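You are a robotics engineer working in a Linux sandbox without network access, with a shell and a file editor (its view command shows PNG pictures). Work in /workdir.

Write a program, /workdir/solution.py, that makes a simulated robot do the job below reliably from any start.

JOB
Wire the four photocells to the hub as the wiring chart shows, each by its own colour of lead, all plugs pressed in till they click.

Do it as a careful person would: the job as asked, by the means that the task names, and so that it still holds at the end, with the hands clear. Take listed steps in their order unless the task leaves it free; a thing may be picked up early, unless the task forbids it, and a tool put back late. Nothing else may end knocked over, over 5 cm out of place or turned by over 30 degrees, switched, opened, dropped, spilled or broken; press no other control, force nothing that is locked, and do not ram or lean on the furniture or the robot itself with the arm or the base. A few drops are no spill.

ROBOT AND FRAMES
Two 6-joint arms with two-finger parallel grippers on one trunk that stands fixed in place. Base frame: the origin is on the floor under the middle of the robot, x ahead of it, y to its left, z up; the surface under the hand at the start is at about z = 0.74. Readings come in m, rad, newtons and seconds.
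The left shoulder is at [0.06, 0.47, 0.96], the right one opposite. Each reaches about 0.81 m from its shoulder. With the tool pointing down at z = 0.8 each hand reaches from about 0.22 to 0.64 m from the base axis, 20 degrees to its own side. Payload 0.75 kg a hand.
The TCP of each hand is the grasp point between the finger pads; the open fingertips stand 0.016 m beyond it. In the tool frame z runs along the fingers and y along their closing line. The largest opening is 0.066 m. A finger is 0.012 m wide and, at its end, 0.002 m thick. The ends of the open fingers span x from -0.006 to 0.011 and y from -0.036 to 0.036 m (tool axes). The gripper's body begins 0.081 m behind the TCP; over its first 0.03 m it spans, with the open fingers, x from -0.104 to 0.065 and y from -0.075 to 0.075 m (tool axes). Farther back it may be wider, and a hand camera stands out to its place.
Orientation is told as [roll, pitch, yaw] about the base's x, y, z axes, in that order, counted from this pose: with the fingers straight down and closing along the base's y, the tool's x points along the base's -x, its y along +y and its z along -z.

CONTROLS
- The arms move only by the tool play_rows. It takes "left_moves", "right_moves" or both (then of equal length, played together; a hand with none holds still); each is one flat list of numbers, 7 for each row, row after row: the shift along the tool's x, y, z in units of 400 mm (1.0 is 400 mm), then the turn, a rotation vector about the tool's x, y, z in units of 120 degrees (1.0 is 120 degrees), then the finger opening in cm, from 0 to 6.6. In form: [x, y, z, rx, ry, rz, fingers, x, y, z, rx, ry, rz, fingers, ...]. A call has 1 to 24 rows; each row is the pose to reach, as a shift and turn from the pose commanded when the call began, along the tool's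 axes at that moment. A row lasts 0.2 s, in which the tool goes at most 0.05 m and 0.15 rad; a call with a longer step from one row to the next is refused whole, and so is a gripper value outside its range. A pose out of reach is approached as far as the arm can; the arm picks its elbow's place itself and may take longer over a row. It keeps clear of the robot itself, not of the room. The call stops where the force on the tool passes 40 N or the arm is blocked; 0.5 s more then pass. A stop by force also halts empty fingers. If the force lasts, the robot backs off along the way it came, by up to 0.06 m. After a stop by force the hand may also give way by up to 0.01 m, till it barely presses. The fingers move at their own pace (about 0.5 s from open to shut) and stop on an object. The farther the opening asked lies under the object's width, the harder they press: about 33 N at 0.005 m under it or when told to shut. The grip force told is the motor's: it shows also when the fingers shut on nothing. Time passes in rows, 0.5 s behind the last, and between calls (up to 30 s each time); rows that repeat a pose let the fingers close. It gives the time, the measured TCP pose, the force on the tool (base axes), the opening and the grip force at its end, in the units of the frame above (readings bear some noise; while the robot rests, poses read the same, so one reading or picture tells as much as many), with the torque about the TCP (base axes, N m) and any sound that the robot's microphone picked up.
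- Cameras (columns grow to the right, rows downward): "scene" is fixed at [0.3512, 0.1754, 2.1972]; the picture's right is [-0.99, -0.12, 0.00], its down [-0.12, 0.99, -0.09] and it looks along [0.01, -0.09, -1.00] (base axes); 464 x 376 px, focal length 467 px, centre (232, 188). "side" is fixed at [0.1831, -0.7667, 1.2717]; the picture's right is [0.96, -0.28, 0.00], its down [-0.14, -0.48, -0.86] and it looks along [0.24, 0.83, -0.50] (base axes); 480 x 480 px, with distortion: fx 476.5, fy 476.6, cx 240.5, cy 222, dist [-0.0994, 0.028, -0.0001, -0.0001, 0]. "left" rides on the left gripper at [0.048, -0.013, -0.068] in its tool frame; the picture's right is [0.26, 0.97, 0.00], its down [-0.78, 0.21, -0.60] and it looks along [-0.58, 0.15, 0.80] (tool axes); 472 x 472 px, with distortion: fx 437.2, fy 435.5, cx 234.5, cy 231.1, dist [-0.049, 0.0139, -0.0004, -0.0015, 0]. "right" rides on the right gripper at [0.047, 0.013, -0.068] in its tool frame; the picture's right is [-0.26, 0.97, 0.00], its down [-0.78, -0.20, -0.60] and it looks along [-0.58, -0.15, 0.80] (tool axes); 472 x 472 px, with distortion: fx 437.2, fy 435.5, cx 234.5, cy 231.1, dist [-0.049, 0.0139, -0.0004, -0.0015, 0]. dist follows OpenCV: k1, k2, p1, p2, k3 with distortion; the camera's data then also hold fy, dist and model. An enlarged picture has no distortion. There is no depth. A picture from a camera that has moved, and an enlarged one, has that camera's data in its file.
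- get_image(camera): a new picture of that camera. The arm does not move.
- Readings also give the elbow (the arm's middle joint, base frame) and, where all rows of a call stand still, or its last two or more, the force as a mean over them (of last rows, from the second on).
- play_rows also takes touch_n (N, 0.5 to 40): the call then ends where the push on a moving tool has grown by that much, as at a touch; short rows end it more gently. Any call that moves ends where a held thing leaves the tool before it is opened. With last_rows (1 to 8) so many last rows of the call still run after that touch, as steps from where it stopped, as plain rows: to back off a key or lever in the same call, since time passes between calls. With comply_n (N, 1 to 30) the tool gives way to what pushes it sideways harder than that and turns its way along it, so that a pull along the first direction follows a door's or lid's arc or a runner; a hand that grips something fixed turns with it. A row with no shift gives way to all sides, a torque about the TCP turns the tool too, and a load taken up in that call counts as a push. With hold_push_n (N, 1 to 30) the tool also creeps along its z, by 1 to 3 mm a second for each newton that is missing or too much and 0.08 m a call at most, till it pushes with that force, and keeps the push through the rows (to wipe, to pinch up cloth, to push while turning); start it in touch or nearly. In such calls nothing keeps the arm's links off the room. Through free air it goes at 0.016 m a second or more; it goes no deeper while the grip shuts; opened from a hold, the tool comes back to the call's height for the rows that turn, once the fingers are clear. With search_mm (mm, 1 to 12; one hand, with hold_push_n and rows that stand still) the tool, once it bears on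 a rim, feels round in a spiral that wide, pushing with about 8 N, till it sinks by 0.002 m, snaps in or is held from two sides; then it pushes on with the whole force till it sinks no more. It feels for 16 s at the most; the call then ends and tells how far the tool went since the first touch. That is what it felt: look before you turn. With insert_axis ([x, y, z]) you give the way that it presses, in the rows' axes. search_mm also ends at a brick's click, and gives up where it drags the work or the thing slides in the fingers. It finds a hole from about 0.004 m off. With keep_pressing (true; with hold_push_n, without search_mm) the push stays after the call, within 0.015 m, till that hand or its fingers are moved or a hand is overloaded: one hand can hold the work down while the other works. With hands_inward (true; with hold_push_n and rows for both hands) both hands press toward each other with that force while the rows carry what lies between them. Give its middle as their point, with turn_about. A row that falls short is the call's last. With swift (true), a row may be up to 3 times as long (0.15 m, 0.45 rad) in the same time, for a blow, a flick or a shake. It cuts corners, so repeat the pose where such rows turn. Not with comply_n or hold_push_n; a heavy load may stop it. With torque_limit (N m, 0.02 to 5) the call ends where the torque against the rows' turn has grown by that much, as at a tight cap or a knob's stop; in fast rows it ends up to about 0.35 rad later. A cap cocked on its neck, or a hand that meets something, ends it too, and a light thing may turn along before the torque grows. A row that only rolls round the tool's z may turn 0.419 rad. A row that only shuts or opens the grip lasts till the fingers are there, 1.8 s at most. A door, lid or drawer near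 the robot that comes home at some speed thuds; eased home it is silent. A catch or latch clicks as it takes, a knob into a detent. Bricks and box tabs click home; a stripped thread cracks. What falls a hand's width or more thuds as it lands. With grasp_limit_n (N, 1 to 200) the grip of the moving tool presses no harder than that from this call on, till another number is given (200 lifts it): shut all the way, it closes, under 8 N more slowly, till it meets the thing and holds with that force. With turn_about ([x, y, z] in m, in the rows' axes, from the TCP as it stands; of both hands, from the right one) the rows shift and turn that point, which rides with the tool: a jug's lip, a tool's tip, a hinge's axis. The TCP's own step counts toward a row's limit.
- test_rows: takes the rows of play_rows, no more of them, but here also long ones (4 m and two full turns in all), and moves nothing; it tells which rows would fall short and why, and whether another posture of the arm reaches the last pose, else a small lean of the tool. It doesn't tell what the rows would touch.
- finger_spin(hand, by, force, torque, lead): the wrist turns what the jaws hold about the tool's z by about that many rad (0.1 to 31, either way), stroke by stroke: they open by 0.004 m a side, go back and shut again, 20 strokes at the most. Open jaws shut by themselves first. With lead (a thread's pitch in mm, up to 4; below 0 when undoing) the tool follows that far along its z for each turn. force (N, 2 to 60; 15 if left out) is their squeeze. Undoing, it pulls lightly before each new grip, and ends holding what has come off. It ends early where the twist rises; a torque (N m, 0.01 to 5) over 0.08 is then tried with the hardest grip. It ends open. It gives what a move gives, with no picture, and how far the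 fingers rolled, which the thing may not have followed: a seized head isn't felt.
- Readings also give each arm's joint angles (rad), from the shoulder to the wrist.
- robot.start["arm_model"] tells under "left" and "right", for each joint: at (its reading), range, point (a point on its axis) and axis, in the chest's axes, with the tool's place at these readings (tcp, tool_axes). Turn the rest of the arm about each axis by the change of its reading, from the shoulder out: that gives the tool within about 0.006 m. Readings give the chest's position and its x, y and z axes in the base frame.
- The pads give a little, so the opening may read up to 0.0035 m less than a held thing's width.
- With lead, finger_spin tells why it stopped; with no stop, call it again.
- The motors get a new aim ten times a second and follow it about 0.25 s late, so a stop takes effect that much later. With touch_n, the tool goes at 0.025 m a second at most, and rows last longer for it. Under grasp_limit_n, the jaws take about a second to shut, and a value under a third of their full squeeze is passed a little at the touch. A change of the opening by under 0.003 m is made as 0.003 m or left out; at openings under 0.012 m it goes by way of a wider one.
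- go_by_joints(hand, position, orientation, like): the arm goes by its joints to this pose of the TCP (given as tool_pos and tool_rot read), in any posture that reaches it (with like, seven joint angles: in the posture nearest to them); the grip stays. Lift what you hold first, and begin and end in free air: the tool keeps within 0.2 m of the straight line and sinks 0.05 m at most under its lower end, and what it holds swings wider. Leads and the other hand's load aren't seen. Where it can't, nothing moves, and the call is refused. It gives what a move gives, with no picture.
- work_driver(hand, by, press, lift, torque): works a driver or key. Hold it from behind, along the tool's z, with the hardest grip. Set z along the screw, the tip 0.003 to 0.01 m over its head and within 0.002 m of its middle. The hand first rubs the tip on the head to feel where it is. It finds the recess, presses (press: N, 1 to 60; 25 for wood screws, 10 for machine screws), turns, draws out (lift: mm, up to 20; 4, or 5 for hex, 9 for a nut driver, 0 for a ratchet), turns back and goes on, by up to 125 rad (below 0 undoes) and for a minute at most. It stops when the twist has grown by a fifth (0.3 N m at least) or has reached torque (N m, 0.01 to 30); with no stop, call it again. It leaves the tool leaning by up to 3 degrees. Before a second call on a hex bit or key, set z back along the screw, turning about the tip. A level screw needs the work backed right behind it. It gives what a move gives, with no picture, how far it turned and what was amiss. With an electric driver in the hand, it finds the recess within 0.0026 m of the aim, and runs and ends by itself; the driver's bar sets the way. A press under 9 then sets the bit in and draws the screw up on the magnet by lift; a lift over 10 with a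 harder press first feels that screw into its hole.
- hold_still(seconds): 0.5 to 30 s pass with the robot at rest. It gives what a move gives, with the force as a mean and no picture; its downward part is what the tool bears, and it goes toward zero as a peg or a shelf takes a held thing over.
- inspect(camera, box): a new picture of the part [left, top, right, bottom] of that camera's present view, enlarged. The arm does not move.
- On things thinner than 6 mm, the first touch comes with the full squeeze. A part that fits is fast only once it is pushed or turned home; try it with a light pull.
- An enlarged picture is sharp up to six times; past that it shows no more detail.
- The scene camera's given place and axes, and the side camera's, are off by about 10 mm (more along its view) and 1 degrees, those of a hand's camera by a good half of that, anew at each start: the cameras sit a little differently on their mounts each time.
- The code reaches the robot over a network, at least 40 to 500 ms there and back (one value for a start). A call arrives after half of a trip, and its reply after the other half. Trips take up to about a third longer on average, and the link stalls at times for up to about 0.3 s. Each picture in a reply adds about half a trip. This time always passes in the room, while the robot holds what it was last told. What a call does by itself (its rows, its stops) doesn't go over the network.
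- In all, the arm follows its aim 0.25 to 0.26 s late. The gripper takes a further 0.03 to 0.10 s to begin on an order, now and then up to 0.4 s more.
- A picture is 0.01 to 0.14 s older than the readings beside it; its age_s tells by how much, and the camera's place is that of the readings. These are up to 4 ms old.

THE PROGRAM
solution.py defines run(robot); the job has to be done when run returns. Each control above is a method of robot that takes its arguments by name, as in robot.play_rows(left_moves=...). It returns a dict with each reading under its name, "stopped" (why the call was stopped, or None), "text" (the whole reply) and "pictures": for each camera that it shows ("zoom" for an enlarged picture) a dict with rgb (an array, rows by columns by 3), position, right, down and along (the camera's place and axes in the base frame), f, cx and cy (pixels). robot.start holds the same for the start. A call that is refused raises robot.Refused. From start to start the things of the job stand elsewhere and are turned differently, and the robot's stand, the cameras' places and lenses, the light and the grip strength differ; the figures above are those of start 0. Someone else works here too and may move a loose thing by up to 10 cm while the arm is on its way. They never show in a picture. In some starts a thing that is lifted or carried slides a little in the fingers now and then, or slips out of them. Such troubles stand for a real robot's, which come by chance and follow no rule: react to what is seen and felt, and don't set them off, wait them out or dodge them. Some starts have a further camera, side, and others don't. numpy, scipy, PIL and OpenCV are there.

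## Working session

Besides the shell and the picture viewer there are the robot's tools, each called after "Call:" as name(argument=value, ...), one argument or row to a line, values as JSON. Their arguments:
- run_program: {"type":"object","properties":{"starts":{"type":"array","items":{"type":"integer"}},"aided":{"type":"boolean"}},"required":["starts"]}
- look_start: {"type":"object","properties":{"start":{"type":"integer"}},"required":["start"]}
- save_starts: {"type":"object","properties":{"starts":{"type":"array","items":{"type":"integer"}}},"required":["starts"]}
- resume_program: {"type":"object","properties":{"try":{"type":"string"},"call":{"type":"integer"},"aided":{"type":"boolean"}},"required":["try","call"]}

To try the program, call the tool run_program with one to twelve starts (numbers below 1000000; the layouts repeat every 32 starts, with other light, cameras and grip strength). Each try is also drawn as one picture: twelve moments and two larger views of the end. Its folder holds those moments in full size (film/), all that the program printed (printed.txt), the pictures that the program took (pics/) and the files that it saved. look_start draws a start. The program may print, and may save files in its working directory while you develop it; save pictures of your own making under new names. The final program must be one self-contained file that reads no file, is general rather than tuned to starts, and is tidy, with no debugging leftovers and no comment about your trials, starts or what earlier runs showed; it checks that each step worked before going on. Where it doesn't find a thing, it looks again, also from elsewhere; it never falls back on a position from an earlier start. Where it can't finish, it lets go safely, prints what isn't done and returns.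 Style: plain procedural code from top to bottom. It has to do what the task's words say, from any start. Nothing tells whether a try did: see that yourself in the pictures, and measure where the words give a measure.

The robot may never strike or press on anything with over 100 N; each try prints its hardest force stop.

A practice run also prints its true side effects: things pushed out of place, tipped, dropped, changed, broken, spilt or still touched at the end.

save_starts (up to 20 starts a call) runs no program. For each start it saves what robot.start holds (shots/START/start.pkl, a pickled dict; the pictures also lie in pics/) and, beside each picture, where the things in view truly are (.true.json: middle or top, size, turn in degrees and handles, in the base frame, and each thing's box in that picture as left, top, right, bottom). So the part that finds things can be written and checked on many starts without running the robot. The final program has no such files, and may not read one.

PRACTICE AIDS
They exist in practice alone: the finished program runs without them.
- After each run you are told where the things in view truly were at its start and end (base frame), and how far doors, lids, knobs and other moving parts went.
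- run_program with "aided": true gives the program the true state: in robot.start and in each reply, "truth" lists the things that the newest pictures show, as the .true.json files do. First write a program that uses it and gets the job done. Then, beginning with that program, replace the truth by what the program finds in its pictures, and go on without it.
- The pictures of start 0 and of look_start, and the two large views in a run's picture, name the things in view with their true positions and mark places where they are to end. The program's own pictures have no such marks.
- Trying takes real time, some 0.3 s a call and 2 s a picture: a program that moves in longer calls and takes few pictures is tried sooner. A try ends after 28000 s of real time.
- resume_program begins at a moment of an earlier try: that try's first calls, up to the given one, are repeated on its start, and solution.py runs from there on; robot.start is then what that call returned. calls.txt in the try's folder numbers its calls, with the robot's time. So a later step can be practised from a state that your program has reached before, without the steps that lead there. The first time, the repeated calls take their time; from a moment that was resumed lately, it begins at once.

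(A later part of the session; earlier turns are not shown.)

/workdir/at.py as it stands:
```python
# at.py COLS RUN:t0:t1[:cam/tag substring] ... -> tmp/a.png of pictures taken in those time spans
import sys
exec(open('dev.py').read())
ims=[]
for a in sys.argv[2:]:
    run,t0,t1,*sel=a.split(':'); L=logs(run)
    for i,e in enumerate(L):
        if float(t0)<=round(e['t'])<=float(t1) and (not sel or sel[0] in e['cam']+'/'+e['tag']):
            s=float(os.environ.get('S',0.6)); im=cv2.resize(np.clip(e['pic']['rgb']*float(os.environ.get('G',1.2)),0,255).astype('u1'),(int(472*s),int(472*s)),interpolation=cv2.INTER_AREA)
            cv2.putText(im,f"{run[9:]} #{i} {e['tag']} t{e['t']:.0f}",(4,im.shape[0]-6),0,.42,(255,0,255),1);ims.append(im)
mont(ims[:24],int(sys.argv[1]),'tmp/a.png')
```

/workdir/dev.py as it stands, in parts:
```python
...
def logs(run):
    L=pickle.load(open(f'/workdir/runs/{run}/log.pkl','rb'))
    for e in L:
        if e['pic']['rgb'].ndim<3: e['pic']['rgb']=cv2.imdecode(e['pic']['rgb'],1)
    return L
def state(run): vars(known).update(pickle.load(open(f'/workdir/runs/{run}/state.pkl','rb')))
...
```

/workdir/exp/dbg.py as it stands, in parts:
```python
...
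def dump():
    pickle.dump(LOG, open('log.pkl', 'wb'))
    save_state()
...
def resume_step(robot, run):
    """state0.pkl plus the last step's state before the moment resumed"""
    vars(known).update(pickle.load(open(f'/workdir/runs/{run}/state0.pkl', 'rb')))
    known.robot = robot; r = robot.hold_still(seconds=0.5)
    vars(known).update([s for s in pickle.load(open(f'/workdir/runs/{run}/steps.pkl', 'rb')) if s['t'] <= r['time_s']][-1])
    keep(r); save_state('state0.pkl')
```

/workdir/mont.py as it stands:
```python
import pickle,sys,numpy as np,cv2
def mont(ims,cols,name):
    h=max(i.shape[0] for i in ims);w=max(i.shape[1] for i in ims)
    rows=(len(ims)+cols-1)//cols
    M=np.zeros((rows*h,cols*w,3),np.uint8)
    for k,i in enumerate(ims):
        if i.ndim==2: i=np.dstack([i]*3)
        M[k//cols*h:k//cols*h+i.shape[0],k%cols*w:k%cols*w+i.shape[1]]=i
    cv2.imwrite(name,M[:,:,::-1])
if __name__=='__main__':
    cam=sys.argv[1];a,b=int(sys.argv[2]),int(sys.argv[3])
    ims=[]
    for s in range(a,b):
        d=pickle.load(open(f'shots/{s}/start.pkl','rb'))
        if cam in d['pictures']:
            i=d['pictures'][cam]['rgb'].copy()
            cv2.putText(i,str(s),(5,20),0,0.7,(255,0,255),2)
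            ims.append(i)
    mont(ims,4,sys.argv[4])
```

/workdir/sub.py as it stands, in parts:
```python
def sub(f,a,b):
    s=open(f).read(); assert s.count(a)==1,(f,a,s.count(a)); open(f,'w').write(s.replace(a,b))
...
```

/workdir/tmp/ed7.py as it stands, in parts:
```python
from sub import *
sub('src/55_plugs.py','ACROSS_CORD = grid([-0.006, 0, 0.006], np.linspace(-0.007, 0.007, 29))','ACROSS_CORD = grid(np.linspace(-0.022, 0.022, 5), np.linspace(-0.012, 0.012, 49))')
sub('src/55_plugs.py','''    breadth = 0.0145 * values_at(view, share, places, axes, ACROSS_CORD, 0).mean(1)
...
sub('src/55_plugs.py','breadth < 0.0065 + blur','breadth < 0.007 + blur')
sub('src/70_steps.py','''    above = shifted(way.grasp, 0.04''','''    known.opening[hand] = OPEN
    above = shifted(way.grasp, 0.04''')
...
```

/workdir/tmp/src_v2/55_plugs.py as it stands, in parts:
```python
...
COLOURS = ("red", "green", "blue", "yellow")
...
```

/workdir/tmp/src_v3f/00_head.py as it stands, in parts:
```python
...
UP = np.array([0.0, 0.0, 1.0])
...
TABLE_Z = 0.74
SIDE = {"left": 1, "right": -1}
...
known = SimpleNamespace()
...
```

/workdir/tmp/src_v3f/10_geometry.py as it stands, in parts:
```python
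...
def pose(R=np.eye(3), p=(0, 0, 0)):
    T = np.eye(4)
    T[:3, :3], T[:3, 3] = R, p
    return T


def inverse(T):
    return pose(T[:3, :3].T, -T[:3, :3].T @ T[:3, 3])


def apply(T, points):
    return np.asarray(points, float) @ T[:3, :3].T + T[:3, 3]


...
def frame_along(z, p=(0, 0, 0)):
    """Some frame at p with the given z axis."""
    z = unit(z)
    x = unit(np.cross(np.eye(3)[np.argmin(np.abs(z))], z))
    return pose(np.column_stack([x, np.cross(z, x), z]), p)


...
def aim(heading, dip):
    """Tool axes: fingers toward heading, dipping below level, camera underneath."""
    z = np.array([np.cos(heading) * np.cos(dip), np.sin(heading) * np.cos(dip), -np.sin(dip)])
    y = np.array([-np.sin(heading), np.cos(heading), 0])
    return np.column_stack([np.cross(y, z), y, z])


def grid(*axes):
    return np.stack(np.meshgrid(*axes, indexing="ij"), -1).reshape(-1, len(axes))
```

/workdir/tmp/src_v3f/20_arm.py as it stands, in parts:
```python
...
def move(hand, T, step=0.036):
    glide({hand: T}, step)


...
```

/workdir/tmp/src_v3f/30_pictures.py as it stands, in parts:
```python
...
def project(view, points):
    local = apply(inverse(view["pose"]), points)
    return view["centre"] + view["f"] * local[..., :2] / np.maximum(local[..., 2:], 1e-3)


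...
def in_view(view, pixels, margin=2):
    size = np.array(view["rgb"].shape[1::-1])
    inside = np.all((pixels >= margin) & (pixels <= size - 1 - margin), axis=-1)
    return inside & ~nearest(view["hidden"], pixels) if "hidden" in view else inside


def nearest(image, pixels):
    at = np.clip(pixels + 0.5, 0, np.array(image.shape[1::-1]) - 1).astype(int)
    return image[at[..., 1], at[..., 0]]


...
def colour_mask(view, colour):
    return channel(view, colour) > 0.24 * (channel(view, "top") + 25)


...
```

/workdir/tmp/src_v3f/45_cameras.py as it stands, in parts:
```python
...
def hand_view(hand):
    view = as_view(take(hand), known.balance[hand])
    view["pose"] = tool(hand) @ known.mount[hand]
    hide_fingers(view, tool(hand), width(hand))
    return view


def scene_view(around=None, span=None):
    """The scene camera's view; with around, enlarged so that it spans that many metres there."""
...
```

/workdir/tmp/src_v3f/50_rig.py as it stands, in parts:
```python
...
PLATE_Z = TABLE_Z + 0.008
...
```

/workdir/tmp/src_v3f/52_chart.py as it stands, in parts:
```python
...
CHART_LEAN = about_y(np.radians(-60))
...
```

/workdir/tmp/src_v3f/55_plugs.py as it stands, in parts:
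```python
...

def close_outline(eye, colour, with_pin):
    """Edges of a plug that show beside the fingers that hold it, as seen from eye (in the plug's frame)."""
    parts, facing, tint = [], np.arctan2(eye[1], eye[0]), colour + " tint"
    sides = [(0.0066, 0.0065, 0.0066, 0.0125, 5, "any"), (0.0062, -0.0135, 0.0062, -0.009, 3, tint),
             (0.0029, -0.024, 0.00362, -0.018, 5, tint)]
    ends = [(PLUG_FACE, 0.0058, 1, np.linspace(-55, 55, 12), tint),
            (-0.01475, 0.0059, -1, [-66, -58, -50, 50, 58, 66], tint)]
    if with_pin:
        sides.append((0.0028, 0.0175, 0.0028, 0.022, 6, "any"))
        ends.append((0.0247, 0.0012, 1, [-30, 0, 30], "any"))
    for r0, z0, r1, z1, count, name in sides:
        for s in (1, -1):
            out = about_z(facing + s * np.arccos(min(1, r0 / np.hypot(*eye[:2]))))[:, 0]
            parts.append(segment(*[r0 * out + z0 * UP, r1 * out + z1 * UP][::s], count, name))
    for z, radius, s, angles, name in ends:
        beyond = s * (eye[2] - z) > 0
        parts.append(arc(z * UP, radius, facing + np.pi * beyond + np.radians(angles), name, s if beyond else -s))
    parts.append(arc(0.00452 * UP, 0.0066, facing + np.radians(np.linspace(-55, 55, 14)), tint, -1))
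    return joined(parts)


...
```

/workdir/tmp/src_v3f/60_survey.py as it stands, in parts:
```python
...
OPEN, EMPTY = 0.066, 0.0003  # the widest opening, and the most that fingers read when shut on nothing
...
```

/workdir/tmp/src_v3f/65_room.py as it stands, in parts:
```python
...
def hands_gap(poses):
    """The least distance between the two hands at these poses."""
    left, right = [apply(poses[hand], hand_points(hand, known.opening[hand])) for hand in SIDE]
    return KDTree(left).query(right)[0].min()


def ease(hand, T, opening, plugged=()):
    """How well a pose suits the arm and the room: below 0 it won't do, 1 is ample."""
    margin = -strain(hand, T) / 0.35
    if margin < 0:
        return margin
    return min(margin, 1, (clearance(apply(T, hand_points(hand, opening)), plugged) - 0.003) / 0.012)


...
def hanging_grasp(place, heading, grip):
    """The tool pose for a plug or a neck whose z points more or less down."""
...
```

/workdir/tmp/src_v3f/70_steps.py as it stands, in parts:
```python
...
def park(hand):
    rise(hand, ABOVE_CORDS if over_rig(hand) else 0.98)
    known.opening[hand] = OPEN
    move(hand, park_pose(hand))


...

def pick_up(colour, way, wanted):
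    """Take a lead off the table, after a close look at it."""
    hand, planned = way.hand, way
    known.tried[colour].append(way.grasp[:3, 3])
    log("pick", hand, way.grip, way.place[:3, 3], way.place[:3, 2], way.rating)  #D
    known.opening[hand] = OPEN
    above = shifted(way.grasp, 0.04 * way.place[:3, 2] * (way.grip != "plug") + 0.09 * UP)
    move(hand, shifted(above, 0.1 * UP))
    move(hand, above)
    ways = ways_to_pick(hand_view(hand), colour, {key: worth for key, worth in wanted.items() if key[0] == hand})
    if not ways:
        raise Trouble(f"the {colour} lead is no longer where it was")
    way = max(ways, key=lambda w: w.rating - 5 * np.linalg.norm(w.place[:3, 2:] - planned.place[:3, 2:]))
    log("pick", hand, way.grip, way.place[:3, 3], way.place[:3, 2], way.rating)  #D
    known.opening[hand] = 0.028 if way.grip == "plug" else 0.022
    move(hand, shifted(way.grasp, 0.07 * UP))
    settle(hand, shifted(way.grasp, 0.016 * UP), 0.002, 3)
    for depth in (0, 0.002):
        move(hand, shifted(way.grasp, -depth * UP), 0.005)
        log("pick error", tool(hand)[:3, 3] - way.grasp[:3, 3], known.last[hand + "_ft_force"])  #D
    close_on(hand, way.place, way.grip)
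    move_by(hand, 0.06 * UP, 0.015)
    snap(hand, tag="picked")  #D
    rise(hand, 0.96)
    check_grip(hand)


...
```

View /workdir/tmp/a.png

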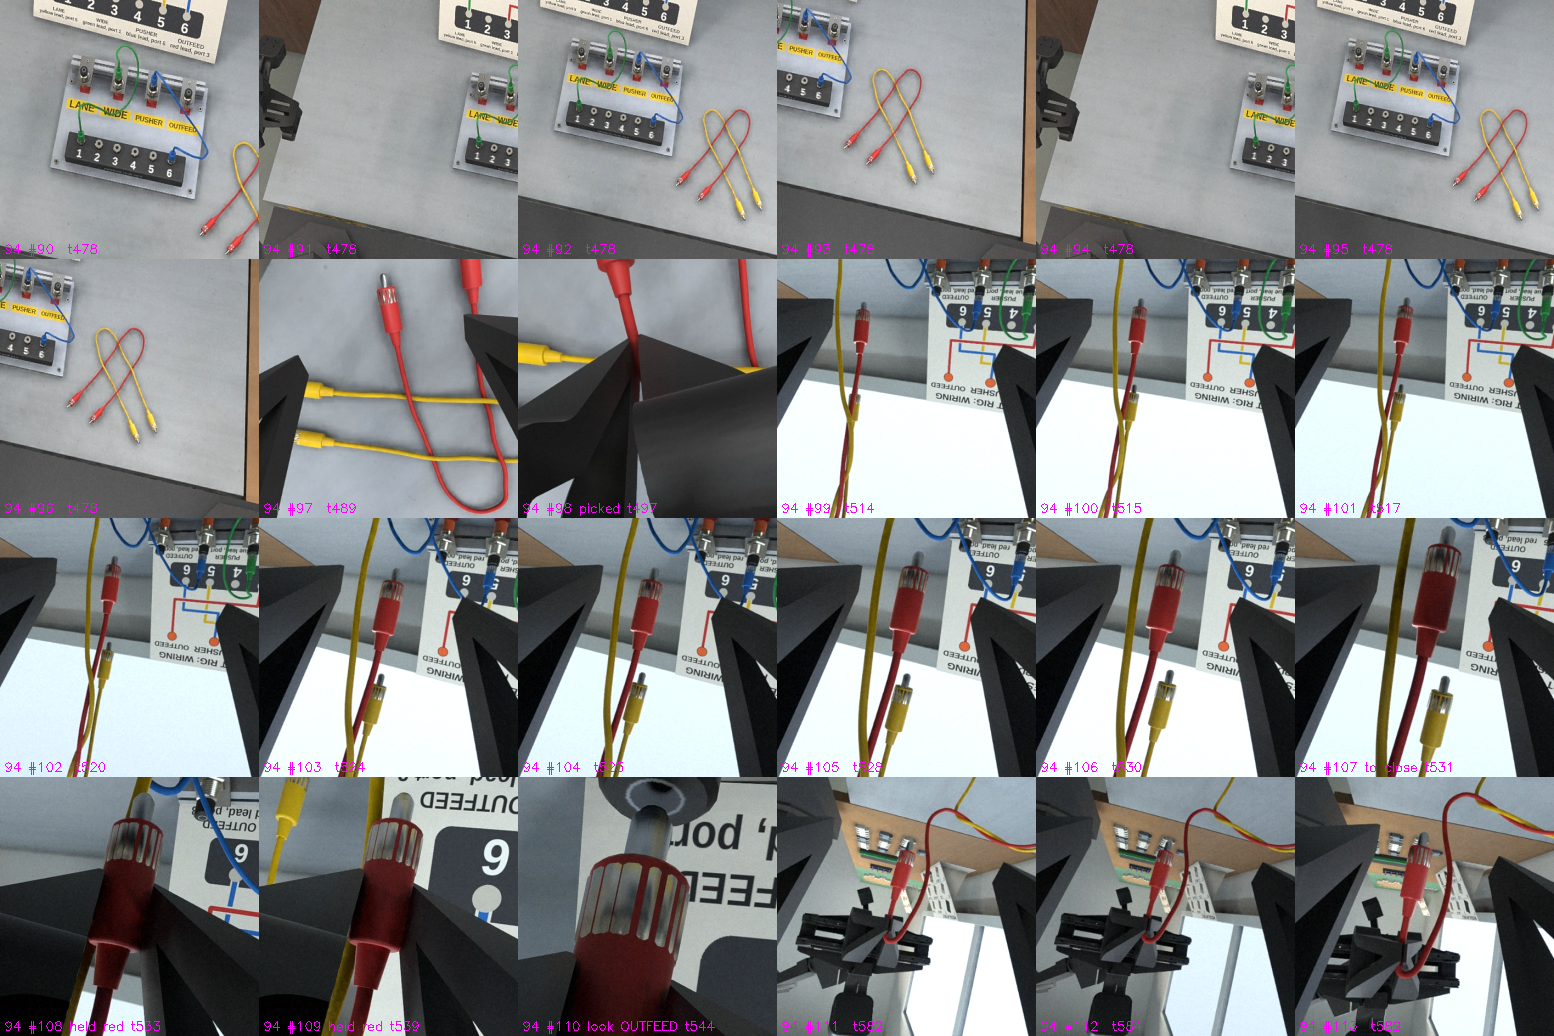

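View /workdir/runs/041_start94/film.png

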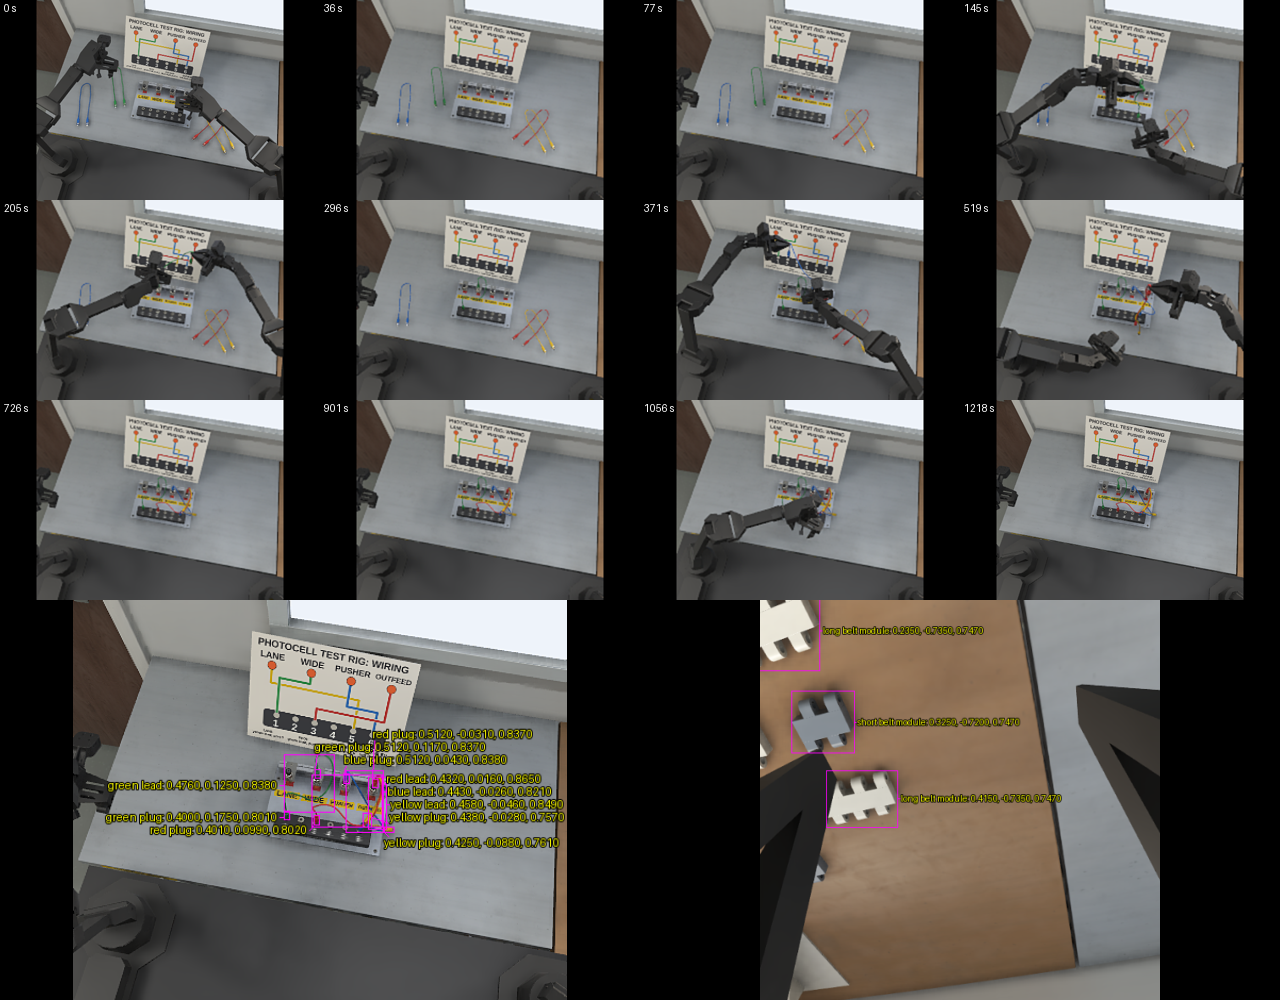

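```bash
cd /workdir; awk '$1>=1155 && $1<=1222' runs/041_start95/trace.txt | cut -c1-190; PYTHONPATH=$PYTHONPATH:. S=0.65 python at.py 5 041_start95:1150:1224
```

```text
1155 grip left plug 11.5 32.6
1155 STEP yellow ['left', 'right'] {'left': 'plug', 'right': 'neck'} ['port 5']
1155 held [8.3876 0.0539 8.6288] [ 0.7468 -0.0138  0.6649] tip moved [ 0.0359 -0.2912 -1.7165] 0.772
1155 hold 0.012 0.6
1167 plug in left port 5 -30.0 0.6
1173 grip left plug 11.5 32.6
1173 held [ 7.3863  1.0167 12.2758] [ 0.8044 -0.0361  0.593 ] tip moved [0.4388 0.4053 1.8489] 0.682
1181 tip error [-0.4286  0.6042  2.2553]
1183 tip error [ 1.973  -0.0361  5.4038] [-2.1, 9.1, 2.1]
1185 tip error [ 0.1546 -0.0272 -3.0392] [-0.9, 4.5, 4.1]
1188   press 4 [ 0.2  0.  -2.7] [0.0, 3.4, 7.7] None
1191   press 8 [ 0.  -0.  -3.3] [1.2, 1.0, 9.0] None
1194   press 11 [-0.3  0.2 -3.7] [2.1, 1.0, 12.1] None
1198   press 14 [ 0.2 -0.  -4.1] [2.2, -1.6, 17.0] None
1201   press 17 [ 0.1  0.2 -4.4] [2.5, 3.8, 19.6] None
1204   press 20 [ 0.1  0.2 -5.1] [1.9, -2.7, 22.9] None
1208   press 22 [-0.1  0.5 -5.5] [3.7, -4.9, 22.8] None
1211   press 24 [-0.4  0.5 -6.6] [2.3, 2.2, 26.6] None
1214   press 26 [-0.7  0.7 -7.3] [2.0, 2.6, 26.7] None
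1216 grip left plug 11.5 33.6
1216 held [ 9.3332  0.0152 14.1908] [ 0.7756 -0.0841  0.6256] tip moved [ 1.2266 -2.2017  2.7305] 0.348
1216 TROUBLE the yellow plug does not show between the fingers
1219 grip left cord 11.5 33.2
1219 grip right None 65.9 0.1
1219 STEP yellow ['left', 'right'] {'left': 'cord', 'right': None} ['port 5']
1222 HEARD None STOP stopped in row 2 (left hand): the force on the tool changed by as much as was asked; the commanded pose now lies on the row's line, as far along as the tool got
1222 FELT left [ 0.3477 -0.0716  0.8141] [ 0.348 -0.072  0.98 ] [1.3, 0.3, 0.0]
1222 TROUBLE a cord holds the left hand back
```

View /workdir/tmp/a.png

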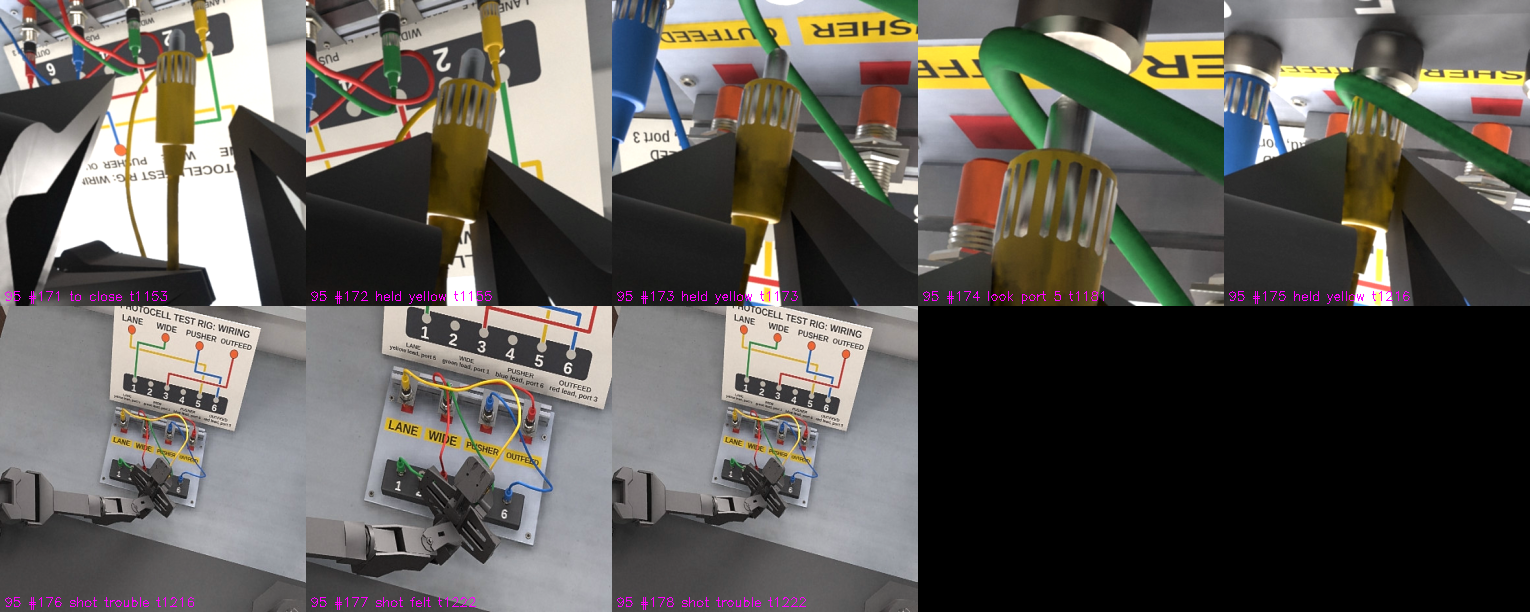

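```bash
cd /workdir; awk '$1>=1095 && $1<=1310' runs/041_start83/trace.txt | grep -vE "grip |press" | cut -c1-150; awk '$1>=1074 && $1<=1106' runs/041_start95/trace.txt | grep -v "grip "| cut -c1-150;  PYTHONPATH=$PYTHONPATH:. S=0.55 python at.py 6 041_start83:1118:1136 041_start83:1180:1192 041_start83:1225:1232:scene 041_start95:1098:1106
```

```text
1102 hanging [0.2501 0.015  0.9659] [-0.3722 -0.3585 -0.8561] 0.96471196 1.0
1104 hanging [0.25   0.0148 0.9658] [-0.3721 -0.3544 -0.8579] 0.9788114 1.0
1104 offer -35.0 [ 27. -15.  34.] -0.337
1110 hanging [0.2593 0.0443 0.9672] [-0.2396 -0.0097 -0.9708] 0.92931765 0.909
1112 hanging [0.2603 0.0437 0.9671] [-0.2373 -0.009  -0.9714] 0.9287018 0.886
1112 offer -35.0 [  3. -13.  23.] 0.368
1118 hanging [0.2662 0.0497 0.969 ] [-0.0872 -0.0194 -0.996 ] 0.925043 1.0
1120 hanging [0.2642 0.0505 0.9692] [-0.1027 -0.0113 -0.9947] 0.93842524 1.0
1120 offer -35.0 [ 0. -3.  0.] 0.241
1126 hanging [0.2646 0.051  0.969 ] [-0.1319 -0.0075 -0.9912] 0.9386353 0.928
1128 hanging [0.2652 0.0507 0.9688] [-0.1511  0.0018 -0.9885] 0.9347501 0.954
1132 hanging [0.2649 0.051  0.9683] [-0.1712  0.0151 -0.9851] 0.83666235 0.824
1135 hanging [0.2646 0.0515 0.9687] [-0.1496  0.0042 -0.9887] 0.82937807 0.827
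1135 drop neck [-0.0071 -0.0224  0.0689]
1135 TROUBLE the green plug hangs out of reach
1145 STEP green ['left'] {'left': None, 'right': 'neck'} ['port 1']
1158 hanging [0.224  0.0917 0.9703] [-0.375  -0.2261 -0.899 ] 0.94549537 1.0
1160 hanging [0.224  0.0912 0.9702] [-0.3861 -0.2197 -0.8959] 0.9157347 1.0
1160 offer -35.0 [ 15. -22.  11.] 0.097
1166 hanging [0.2423 0.1069 0.9731] [-0.1223 -0.0778 -0.9894] 0.955658 1.0
1168 hanging [0.2432 0.1069 0.9732] [-0.1185 -0.0737 -0.9902] 0.93696666 1.0
1168 offer -35.0 [ 0.  0. 11.] 0.234
1174 hanging [0.2395 0.1115 0.9725] [-0.1405 -0.0141 -0.99  ] 0.92710155 0.991
1176 hanging [0.2394 0.1118 0.9727] [-0.1568 -0.0056 -0.9876] 0.9462571 0.994
1176 offer -35.0 [ 0. -9.  0.] 0.306
1182 hanging [0.2407 0.1121 0.9724] [-0.1834  0.0074 -0.983 ] 0.9445144 0.981
1184 hanging [0.2406 0.1123 0.9725] [-0.1558 -0.0079 -0.9878] 0.91611594 0.983
1188 hanging [0.2415 0.1119 0.9719] [-0.1793  0.0063 -0.9838] 0.78347594 0.9
1191 hanging [0.2419 0.1115 0.972 ] [-0.1752  0.002  -0.9845] 0.81517136 0.908
1191 drop neck [-0.0104 -0.0076  0.0726]
1191 TROUBLE the green plug hangs out of reach
1201 STEP green ['left'] {'left': None, 'right': 'neck'} ['port 1']
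1215 lay [ 0.332  -0.1224  0.7463] [-1.  0.  0.]
1237 STEP green ['left'] {'left': None, 'right': None} ['port 1']
1303 HEARD pop STOP None
1306 STEP green ['left'] {'left': 'plug', 'right': None} ['WIDE', 'port 1']
1074 STEP yellow ['left', 'right'] {'left': None, 'right': 'neck'} ['port 5']
1085 hanging [0.2975 0.0418 0.9755] [-0.1316  0.1858 -0.9737] 0.97374654 0.932
1088 hanging [0.2977 0.0413 0.9757] [-0.047   0.1359 -0.9896] 0.97301316 0.909
1088 offer -35.0 [0. 0. 0.] 0.615
1094 hanging [0.2959 0.0419 0.976 ] [-0.0556  0.124  -0.9907] 0.9353244 0.955
1097 hanging [0.2947 0.0422 0.9761] [-0.0977  0.1434 -0.9848] 0.9456846 0.955
1103 hanging [0.2947 0.042  0.9762] [-0.0653  0.1344 -0.9888] 0.9772404 0.955
1105 hanging [0.2948 0.0421 0.9764] [-0.0821  0.1407 -0.9866] 0.91883194 0.955
1105 drop neck [ 0.0007 -0.0062  0.0681]
1105 TROUBLE the yellow plug hangs out of reach
```

View /workdir/tmp/a.png

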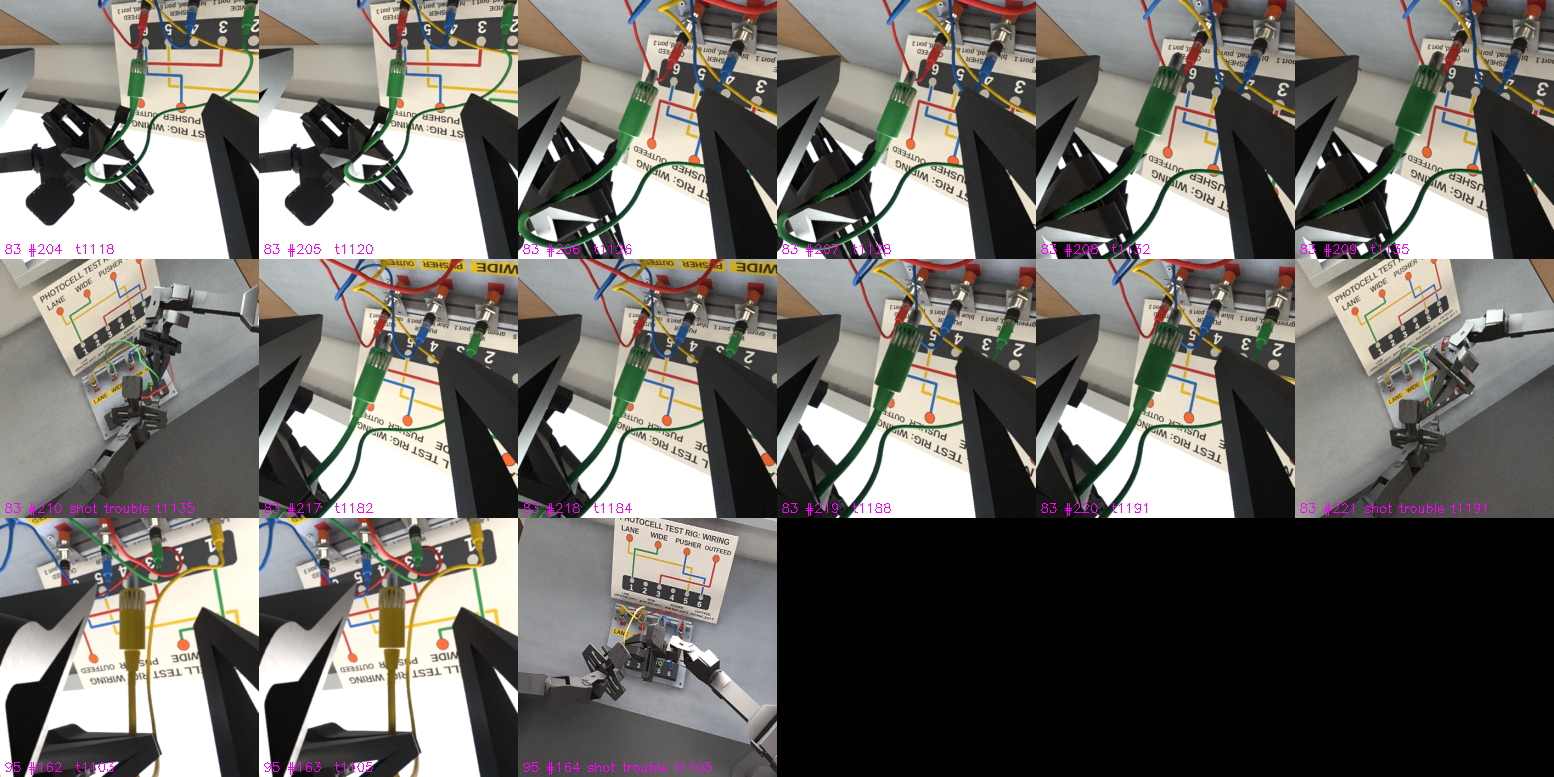

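```bash
cd /workdir && cat > tmp/oor.py <<'EOF'
exec(open('dev.py').read())
for run,t,p,ax in (('041_start83',1135,[0.2646,0.0515,0.9687],[-0.1496,0.0042,-0.9887]),('041_start83',1191,[0.2419,0.1115,0.972],[-0.1752,0.002,-0.9845]),('041_start95',1105,[0.2948,0.0421,0.9764],[-0.0821,0.1407,-0.9866])):
    state(run); e=[e for e in logs(run) if e['cam']=='left' and e['t']<=t+.5][-1]; known.seated=e['seated']; known.opening={'left':0.046,'right':0}
    holding=e['tool']['right']; print(run,t,'holder',holding[:3,3],holding[:3,2], 'hand z', e['tool']['left'][:3,2])
    for share in (1,0.75,0.5,0.25,0):
        plug=frame_along(share*np.array(ax)-(1-share)*UP,p)
        out=[]
        for hd in (-65,-50,-35,-20,-5):
            g=hanging_grasp(plug,np.radians(hd),'plug')
            out.append((hd,round(float(ease('left',g,0.046,known.seated)),2),round(1e3*hands_gap({'left':g,'right':holding})),round(np.degrees(-np.arcsin(g[2,2])))))
        print(share,out)
EOF
PYTHONPATH=$PYTHONPATH:. python tmp/oor.py
```

```text
041_start83 1135 holder [0.2574 0.029  1.0377] [-0.8665  0.4957 -0.0591] hand z [ 0.4565 -0.548  -0.7009]
1 [(-65, 0.22, 19, 41), (-50, -0.12, 14, 43), (-35, 0.31, 9, 45), (-20, 0.98, 6, 45), (-5, 1.0, 3, 45)]
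0.75 [(-65, 0.16, 20, 40), (-50, -0.24, 15, 42), (-35, 0.25, 10, 43), (-20, 0.98, 7, 43), (-5, 1.0, 3, 43)]
0.5 [(-65, -0.29, 23, 40), (-50, -0.37, 16, 40), (-35, 0.21, 12, 41), (-20, 1.0, 7, 41), (-5, 1.0, 5, 41)]
0.25 [(-65, -0.4, 24, 39), (-50, 0.05, 19, 40), (-35, 0.88, 15, 40), (-20, 1.0, 12, 41), (-5, 1.0, 10, 41)]
0 [(-65, -0.5, 26, 38), (-50, 0.08, 21, 38), (-35, 0.92, 17, 38), (-20, 1.0, 14, 38), (-5, 1.0, 12, 38)]
041_start83 1191 holder [0.2315 0.1039 1.0446] [-0.4702  0.8782 -0.0871] hand z [ 0.4593 -0.5489 -0.6984]
1 [(-65, 0.33, 7, 42), (-50, -0.06, 4, 44), (-35, 0.34, 3, 46), (-20, 0.99, 5, 47), (-5, 1.0, 1, 46)]
0.75 [(-65, 0.28, 9, 41), (-50, -0.19, 5, 42), (-35, 0.27, 4, 44), (-20, 0.99, 6, 44), (-5, 1.0, 3, 44)]
0.5 [(-65, -0.22, 14, 41), (-50, -0.34, 7, 41), (-35, 0.22, 6, 41), (-20, 1.0, 8, 42), (-5, 1.0, 6, 42)]
0.25 [(-65, -0.35, 17, 40), (-50, 0.04, 17, 40), (-35, 0.91, 18, 41), (-20, 1.0, 15, 41), (-5, 1.0, 8, 39)]
0 [(-65, -0.48, 19, 38), (-50, 0.09, 20, 38), (-35, 0.98, 21, 38), (-20, 1.0, 18, 38), (-5, 1.0, 14, 38)]
041_start95 1105 holder [0.2955 0.0359 1.0445] [ 0.002   0.9658 -0.2592] hand z [ 0.6523 -0.2163 -0.7265]
1 [(-65, 0.71, 14, 46), (-50, 1.0, 9, 46), (-35, 1.0, 10, 46), (-20, 1.0, 11, 45), (-5, 1.0, 2, 43)]
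0.75 [(-65, 0.56, 16, 44), (-50, 0.91, 11, 44), (-35, 1.0, 12, 43), (-20, 1.0, 13, 43), (-5, 1.0, 3, 42)]
0.5 [(-65, 0.42, 18, 41), (-50, 0.8, 14, 41), (-35, 1.0, 14, 41), (-20, 1.0, 15, 41), (-5, 1.0, 4, 40)]
0.25 [(-65, -0.16, 24, 41), (-50, 0.11, 24, 41), (-35, 0.88, 22, 41), (-20, 1.0, 16, 40), (-5, 1.0, 7, 40)]
0 [(-65, -0.33, 26, 38), (-50, -0.02, 26, 38), (-35, 0.8, 23, 38), (-20, 1.0, 17, 38), (-5, 1.0, 7, 38)]
```

```bash
cd /workdir && cat > tmp/vw.py <<'EOF'
exec(open('dev.py').read())
state('041_start94')
for rx,ry in ((0.3,0.08),(0.3,-0.07),(0.45,0.08),(0.45,-0.07),(0.38,0)):
    known.rig=pose(p=[rx,ry,PLATE_Z]); known.chart=pose(CHART_LEAN,[rx+0.2,ry,TABLE_Z])
    for hand in SIDE:
        out=[]
        for heading,dip,aside in ((0.1,1.55,-0.05),(0.1,1.55,0.07),(0.5,1.9,0.05),(0.8,1.6,-0.05),(0.8,1.6,0.07),(1.3,1.6,0.05),(1.0,1.9,0.07),(1.2,1.4,0)):
            camera=pose(aim(-heading*SIDE[hand],dip))@known.mount[hand]
            T=pose(aim(-heading*SIDE[hand],dip),apply(known.rig,[0.05,aside*SIDE[hand],0.03])-apply(camera,0.38*UP))
            out.append((round(float(ease(hand,T,OPEN)),1),round(float(T[2,3]),2)))
        print(rx,ry,hand,out)
EOF
PYTHONPATH=$PYTHONPATH:. python tmp/vw.py; grep -nE "" runs/041_start94/calls.txt | awk '{print}' | sed -n '1,3p'; awk '{print}' runs/041_start94/calls.txt | grep -E " (65[0-9]|66[0-2])(\.[0-9]+)? ?s" | head -20
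```

```text
0.3 0.08 left [(1.0, 1.01), (1.0, 1.01), (0.5, 1.06), (1.0, 1.02), (1.0, 1.02), (1.0, 1.02), (0.6, 1.06), (1.0, 0.98)]
0.3 0.08 right [(-0.7, 1.01), (1.0, 1.01), (-0.7, 1.06), (0.3, 1.02), (1.0, 1.02), (1.0, 1.02), (-0.8, 1.06), (1.0, 0.98)]
0.3 -0.07 left [(-0.7, 1.01), (1.0, 1.01), (-0.7, 1.06), (0.9, 1.02), (1.0, 1.02), (1.0, 1.02), (-0.4, 1.06), (1.0, 0.98)]
0.3 -0.07 right [(1.0, 1.01), (1.0, 1.01), (0.5, 1.06), (1.0, 1.02), (1.0, 1.02), (1.0, 1.02), (0.5, 1.06), (1.0, 0.98)]
0.45 0.08 left [(0.9, 1.01), (1.0, 1.01), (-0.8, 1.06), (1.0, 1.02), (1.0, 1.02), (1.0, 1.02), (0.0, 1.06), (1.0, 0.98)]
0.45 0.08 right [(-0.7, 1.01), (-0.7, 1.01), (-0.7, 1.06), (-0.7, 1.02), (1.0, 1.02), (1.0, 1.02), (-0.7, 1.06), (1.0, 0.98)]
0.45 -0.07 left [(-0.7, 1.01), (-0.7, 1.01), (-0.7, 1.06), (-0.7, 1.02), (1.0, 1.02), (1.0, 1.02), (-0.7, 1.06), (1.0, 0.98)]
0.45 -0.07 right [(0.4, 1.01), (1.0, 1.01), (-0.8, 1.06), (1.0, 1.02), (1.0, 1.02), (1.0, 1.02), (-0.2, 1.06), (1.0, 0.98)]
0.38 0 left [(-0.7, 1.01), (1.0, 1.01), (-0.7, 1.06), (1.0, 1.02), (1.0, 1.02), (1.0, 1.02), (-0.1, 1.06), (1.0, 0.98)]
0.38 0 right [(-0.7, 1.01), (1.0, 1.01), (-0.7, 1.06), (1.0, 1.02), (1.0, 1.02), (1.0, 1.02), (-0.3, 1.06), (1.0, 0.98)]
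1:1 3.9 s play_rows
2:2 4.0 s get_image
3:3 4.3 s get_image
406 651.3 s play_rows
407 652.4 s hold_still
408 653.2 s play_rows
409 654.6 s play_rows
410 657.9 s play_rows
411 658.7 s play_rows
412 659.5 s play_rows
413 659.6 s inspect
414 659.8 s inspect
415 659.9 s inspect
416 660.1 s inspect
417 662.6 s inspect
418 662.8 s inspect
419 662.9 s inspect
```

```bash
cd /workdir && cat > tmp/ed9.py <<'EOF'
from sub import *
# cords over the rig
sub('src/55_plugs.py','''def close_outline(eye, colour, with_pin):''','''def cords_over_rig(views):
    """For each colour, the points over the rig at which all views, or all but one of many, show it."""
    points = grid(np.arange(-0.12, 0.2, 0.003), np.arange(-0.22, 0.22, 0.003), np.arange(-0.005, 0.21, 0.003))
    labelled = (np.abs(points[:, 0] - 0.093) < 0.033) & (np.abs(points[:, 1]) < 0.15) & (points[:, 2] < 0.032)
    points = apply(known.rig, points[~labelled])
    seen, shown = 0, dict.fromkeys(COLOURS, 0)
    for view in views:
        pixels = project(view, points)
        visible = in_view(view, pixels)
        seen += visible
        for colour in COLOURS:
            shown[colour] += visible & nearest(ndimage.binary_dilation(colour_mask(view, colour)), pixels)
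    return {colour: points[shown[colour] >= np.maximum(4, seen - 1)] for colour in COLOURS}


def close_outline(eye, colour, with_pin):''')
sub('src/70_steps.py','''def pick_up(colour, way, wanted):''','''def rig_views():
    """Views of the rig from all round."""
    views = [scene_view(apply(known.rig, [0.05, 0, 0]), 0.55)]
    for hand in SIDE:
        for heading in (0.1, 0.5, 0.9, 1.3):
            R = aim(-heading * SIDE[hand], np.pi / 2)
            T = pose(R, apply(known.rig, [0.05, 0.05 * SIDE[hand], 0.03]) - R @ apply(known.mount[hand], 0.38 * UP))
            if ease(hand, T, OPEN) > 0:
                move(hand, T)
                views.append(hand_view(hand))
        park(hand)
    return views


def pick_up(colour, way, wanted):''')
EOF
PYTHONPATH=$PYTHONPATH:. python tmp/ed9.py && cat > exp/e20.py <<'EOF'
def run(robot):
    resume_step(robot, '041_start94')
    views = rig_views()
    pickle.dump([{k: (v.astype('f2') if k == 'rgb' else v) for k, v in w.items()} for w in views], open('views.pkl', 'wb'))
    dump()
EOF
./build.sh exp/e20.py
```

```text
2048 solution.py
```

Call:
resume_program(
  try="041_start94",
  call=416,
)

```text
start 94: the program ran to its end; ended at 690 s after 20 calls; force stops 0; side effects: none; picture: runs/042_start94/film.png
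truly, at the start (base frame, m): yellow lead middle [0.393, -0.207, 0.745]; yellow plug middle [0.275, -0.257, 0.746], turned -57.0 degrees; yellow plug middle [0.303, -0.297, 0.746], turned -58.0 degrees; green lead middle [0.539, 0.35, 0.743]; green plug middle [0.412, 0.33, 0.746], turned -70.0 degrees; green plug middle [0.428, 0.285, 0.746], turned -70.0 degrees; blue lead middle [0.408, 0.496, 0.743]; blue plug middle [0.28, 0.494, 0.746], turned -78.0 degrees; blue plug middle [0.29, 0.447, 0.746], turned -78.0 degrees; red lead middle [0.405, -0.207, 0.745]; red plug middle [0.312, -0.109, 0.746], turned -129.0 degrees; red plug middle [0.291, -0.165, 0.747], turned -129.0 degrees; wiring chart middle [0.719, 0.123, 0.873], turned -93.0 degrees
truly, at the end (base frame, m): yellow lead middle [0.458, -0.046, 0.849]; yellow plug middle [0.438, -0.028, 0.757], turned -123.0 degrees; yellow plug middle [0.425, -0.088, 0.761], turned -139.0 degrees; green lead middle [0.476, 0.125, 0.838]; green plug middle [0.512, 0.117, 0.837], turned -102.0 degrees; green plug middle [0.4, 0.175, 0.801], turned 65.0 degrees; blue lead middle [0.443, -0.026, 0.821]; blue plug middle [0.512, 0.043, 0.838], turned 69.0 degrees; blue plug middle [0.4, -0.015, 0.801], turned 104.0 degrees; red lead middle [0.432, 0.016, 0.865]; red plug middle [0.512, -0.031, 0.837], turned 144.0 degrees; red plug middle [0.401, 0.099, 0.802], turned 6.0 degrees; short belt module middle [0.325, -0.72, 0.747], turned -91.0 degrees; long belt module middle [0.235, -0.735, 0.747], turned -88.0 degrees; long belt module middle [0.415, -0.735, 0.747], turned -91.0 degrees; short belt module middle [0.235, -0.835, 0.747], turned -88.0 degrees
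```

```bash
cd /workdir && ls -la runs/042_start94 && cat > tmp/cv.py <<'EOF'
exec(open('dev.py').read())
import sys
run=sys.argv[1]; state(run)
views=pickle.load(open(f'runs/{run}/views.pkl','rb'))
for v in views: v['rgb']=v['rgb'].astype('f4')
t=time.time(); C=cords_over_rig(views); print(time.time()-t,{k:len(v) for k,v in C.items()})
COL=dict(red=(255,0,0),green=(0,200,0),blue=(0,80,255),yellow=(230,200,0))
ims=[cv2.resize(np.clip(v['rgb'],0,255).astype('u1'),(380,380),interpolation=cv2.INTER_AREA) for v in views]
for ax in ((1,0),(1,2),(0,2)):
    im=np.full((380,380,3),255,'u1')
    for c,P in C.items():
        for p in apply(inverse(known.rig),P)-[0.04,0,0.08]:
            cv2.circle(im,(int(190-850*p[ax[0]]),int(190-850*p[ax[1]])),1,COL[c],-1)
    ims.append(im)
mont(ims,4,'tmp/a.png')
EOF
PYTHONPATH=$PYTHONPATH:. python tmp/cv.py 042_start94
```

```text
total 37648
drwxr-xr-x   4 agent agent     4096 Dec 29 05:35 .
drwxr-xr-x 122 agent agent     4096 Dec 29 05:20 ..
-rw-r--r--   1 agent agent     9375 Jan  1  1970 calls.txt
drwxr-xr-x   2 agent agent     4096 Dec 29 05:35 film
-rw-r--r--   1 agent agent  1115045 Jan  1  1970 film.png
-rw-r--r--   1 agent agent   464476 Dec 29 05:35 log.pkl
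drwxr-xr-x   2 agent agent     4096 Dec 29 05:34 pics
-rw-r--r--   1 agent agent        0 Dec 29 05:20 printed.txt
-rw-r--r--   1 agent agent    95007 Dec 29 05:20 solution.py
-rw-r--r--   1 agent agent 12431710 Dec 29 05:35 state.pkl
-rw-r--r--   1 agent agent 12431749 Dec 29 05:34 state0.pkl
-rw-r--r--   1 agent agent        0 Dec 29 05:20 trace.txt
-rw-r--r--   1 agent agent 11965987 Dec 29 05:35 views.pkl
1.778104305267334 {'red': 992, 'green': 617, 'blue': 797, 'yellow': 894}
```

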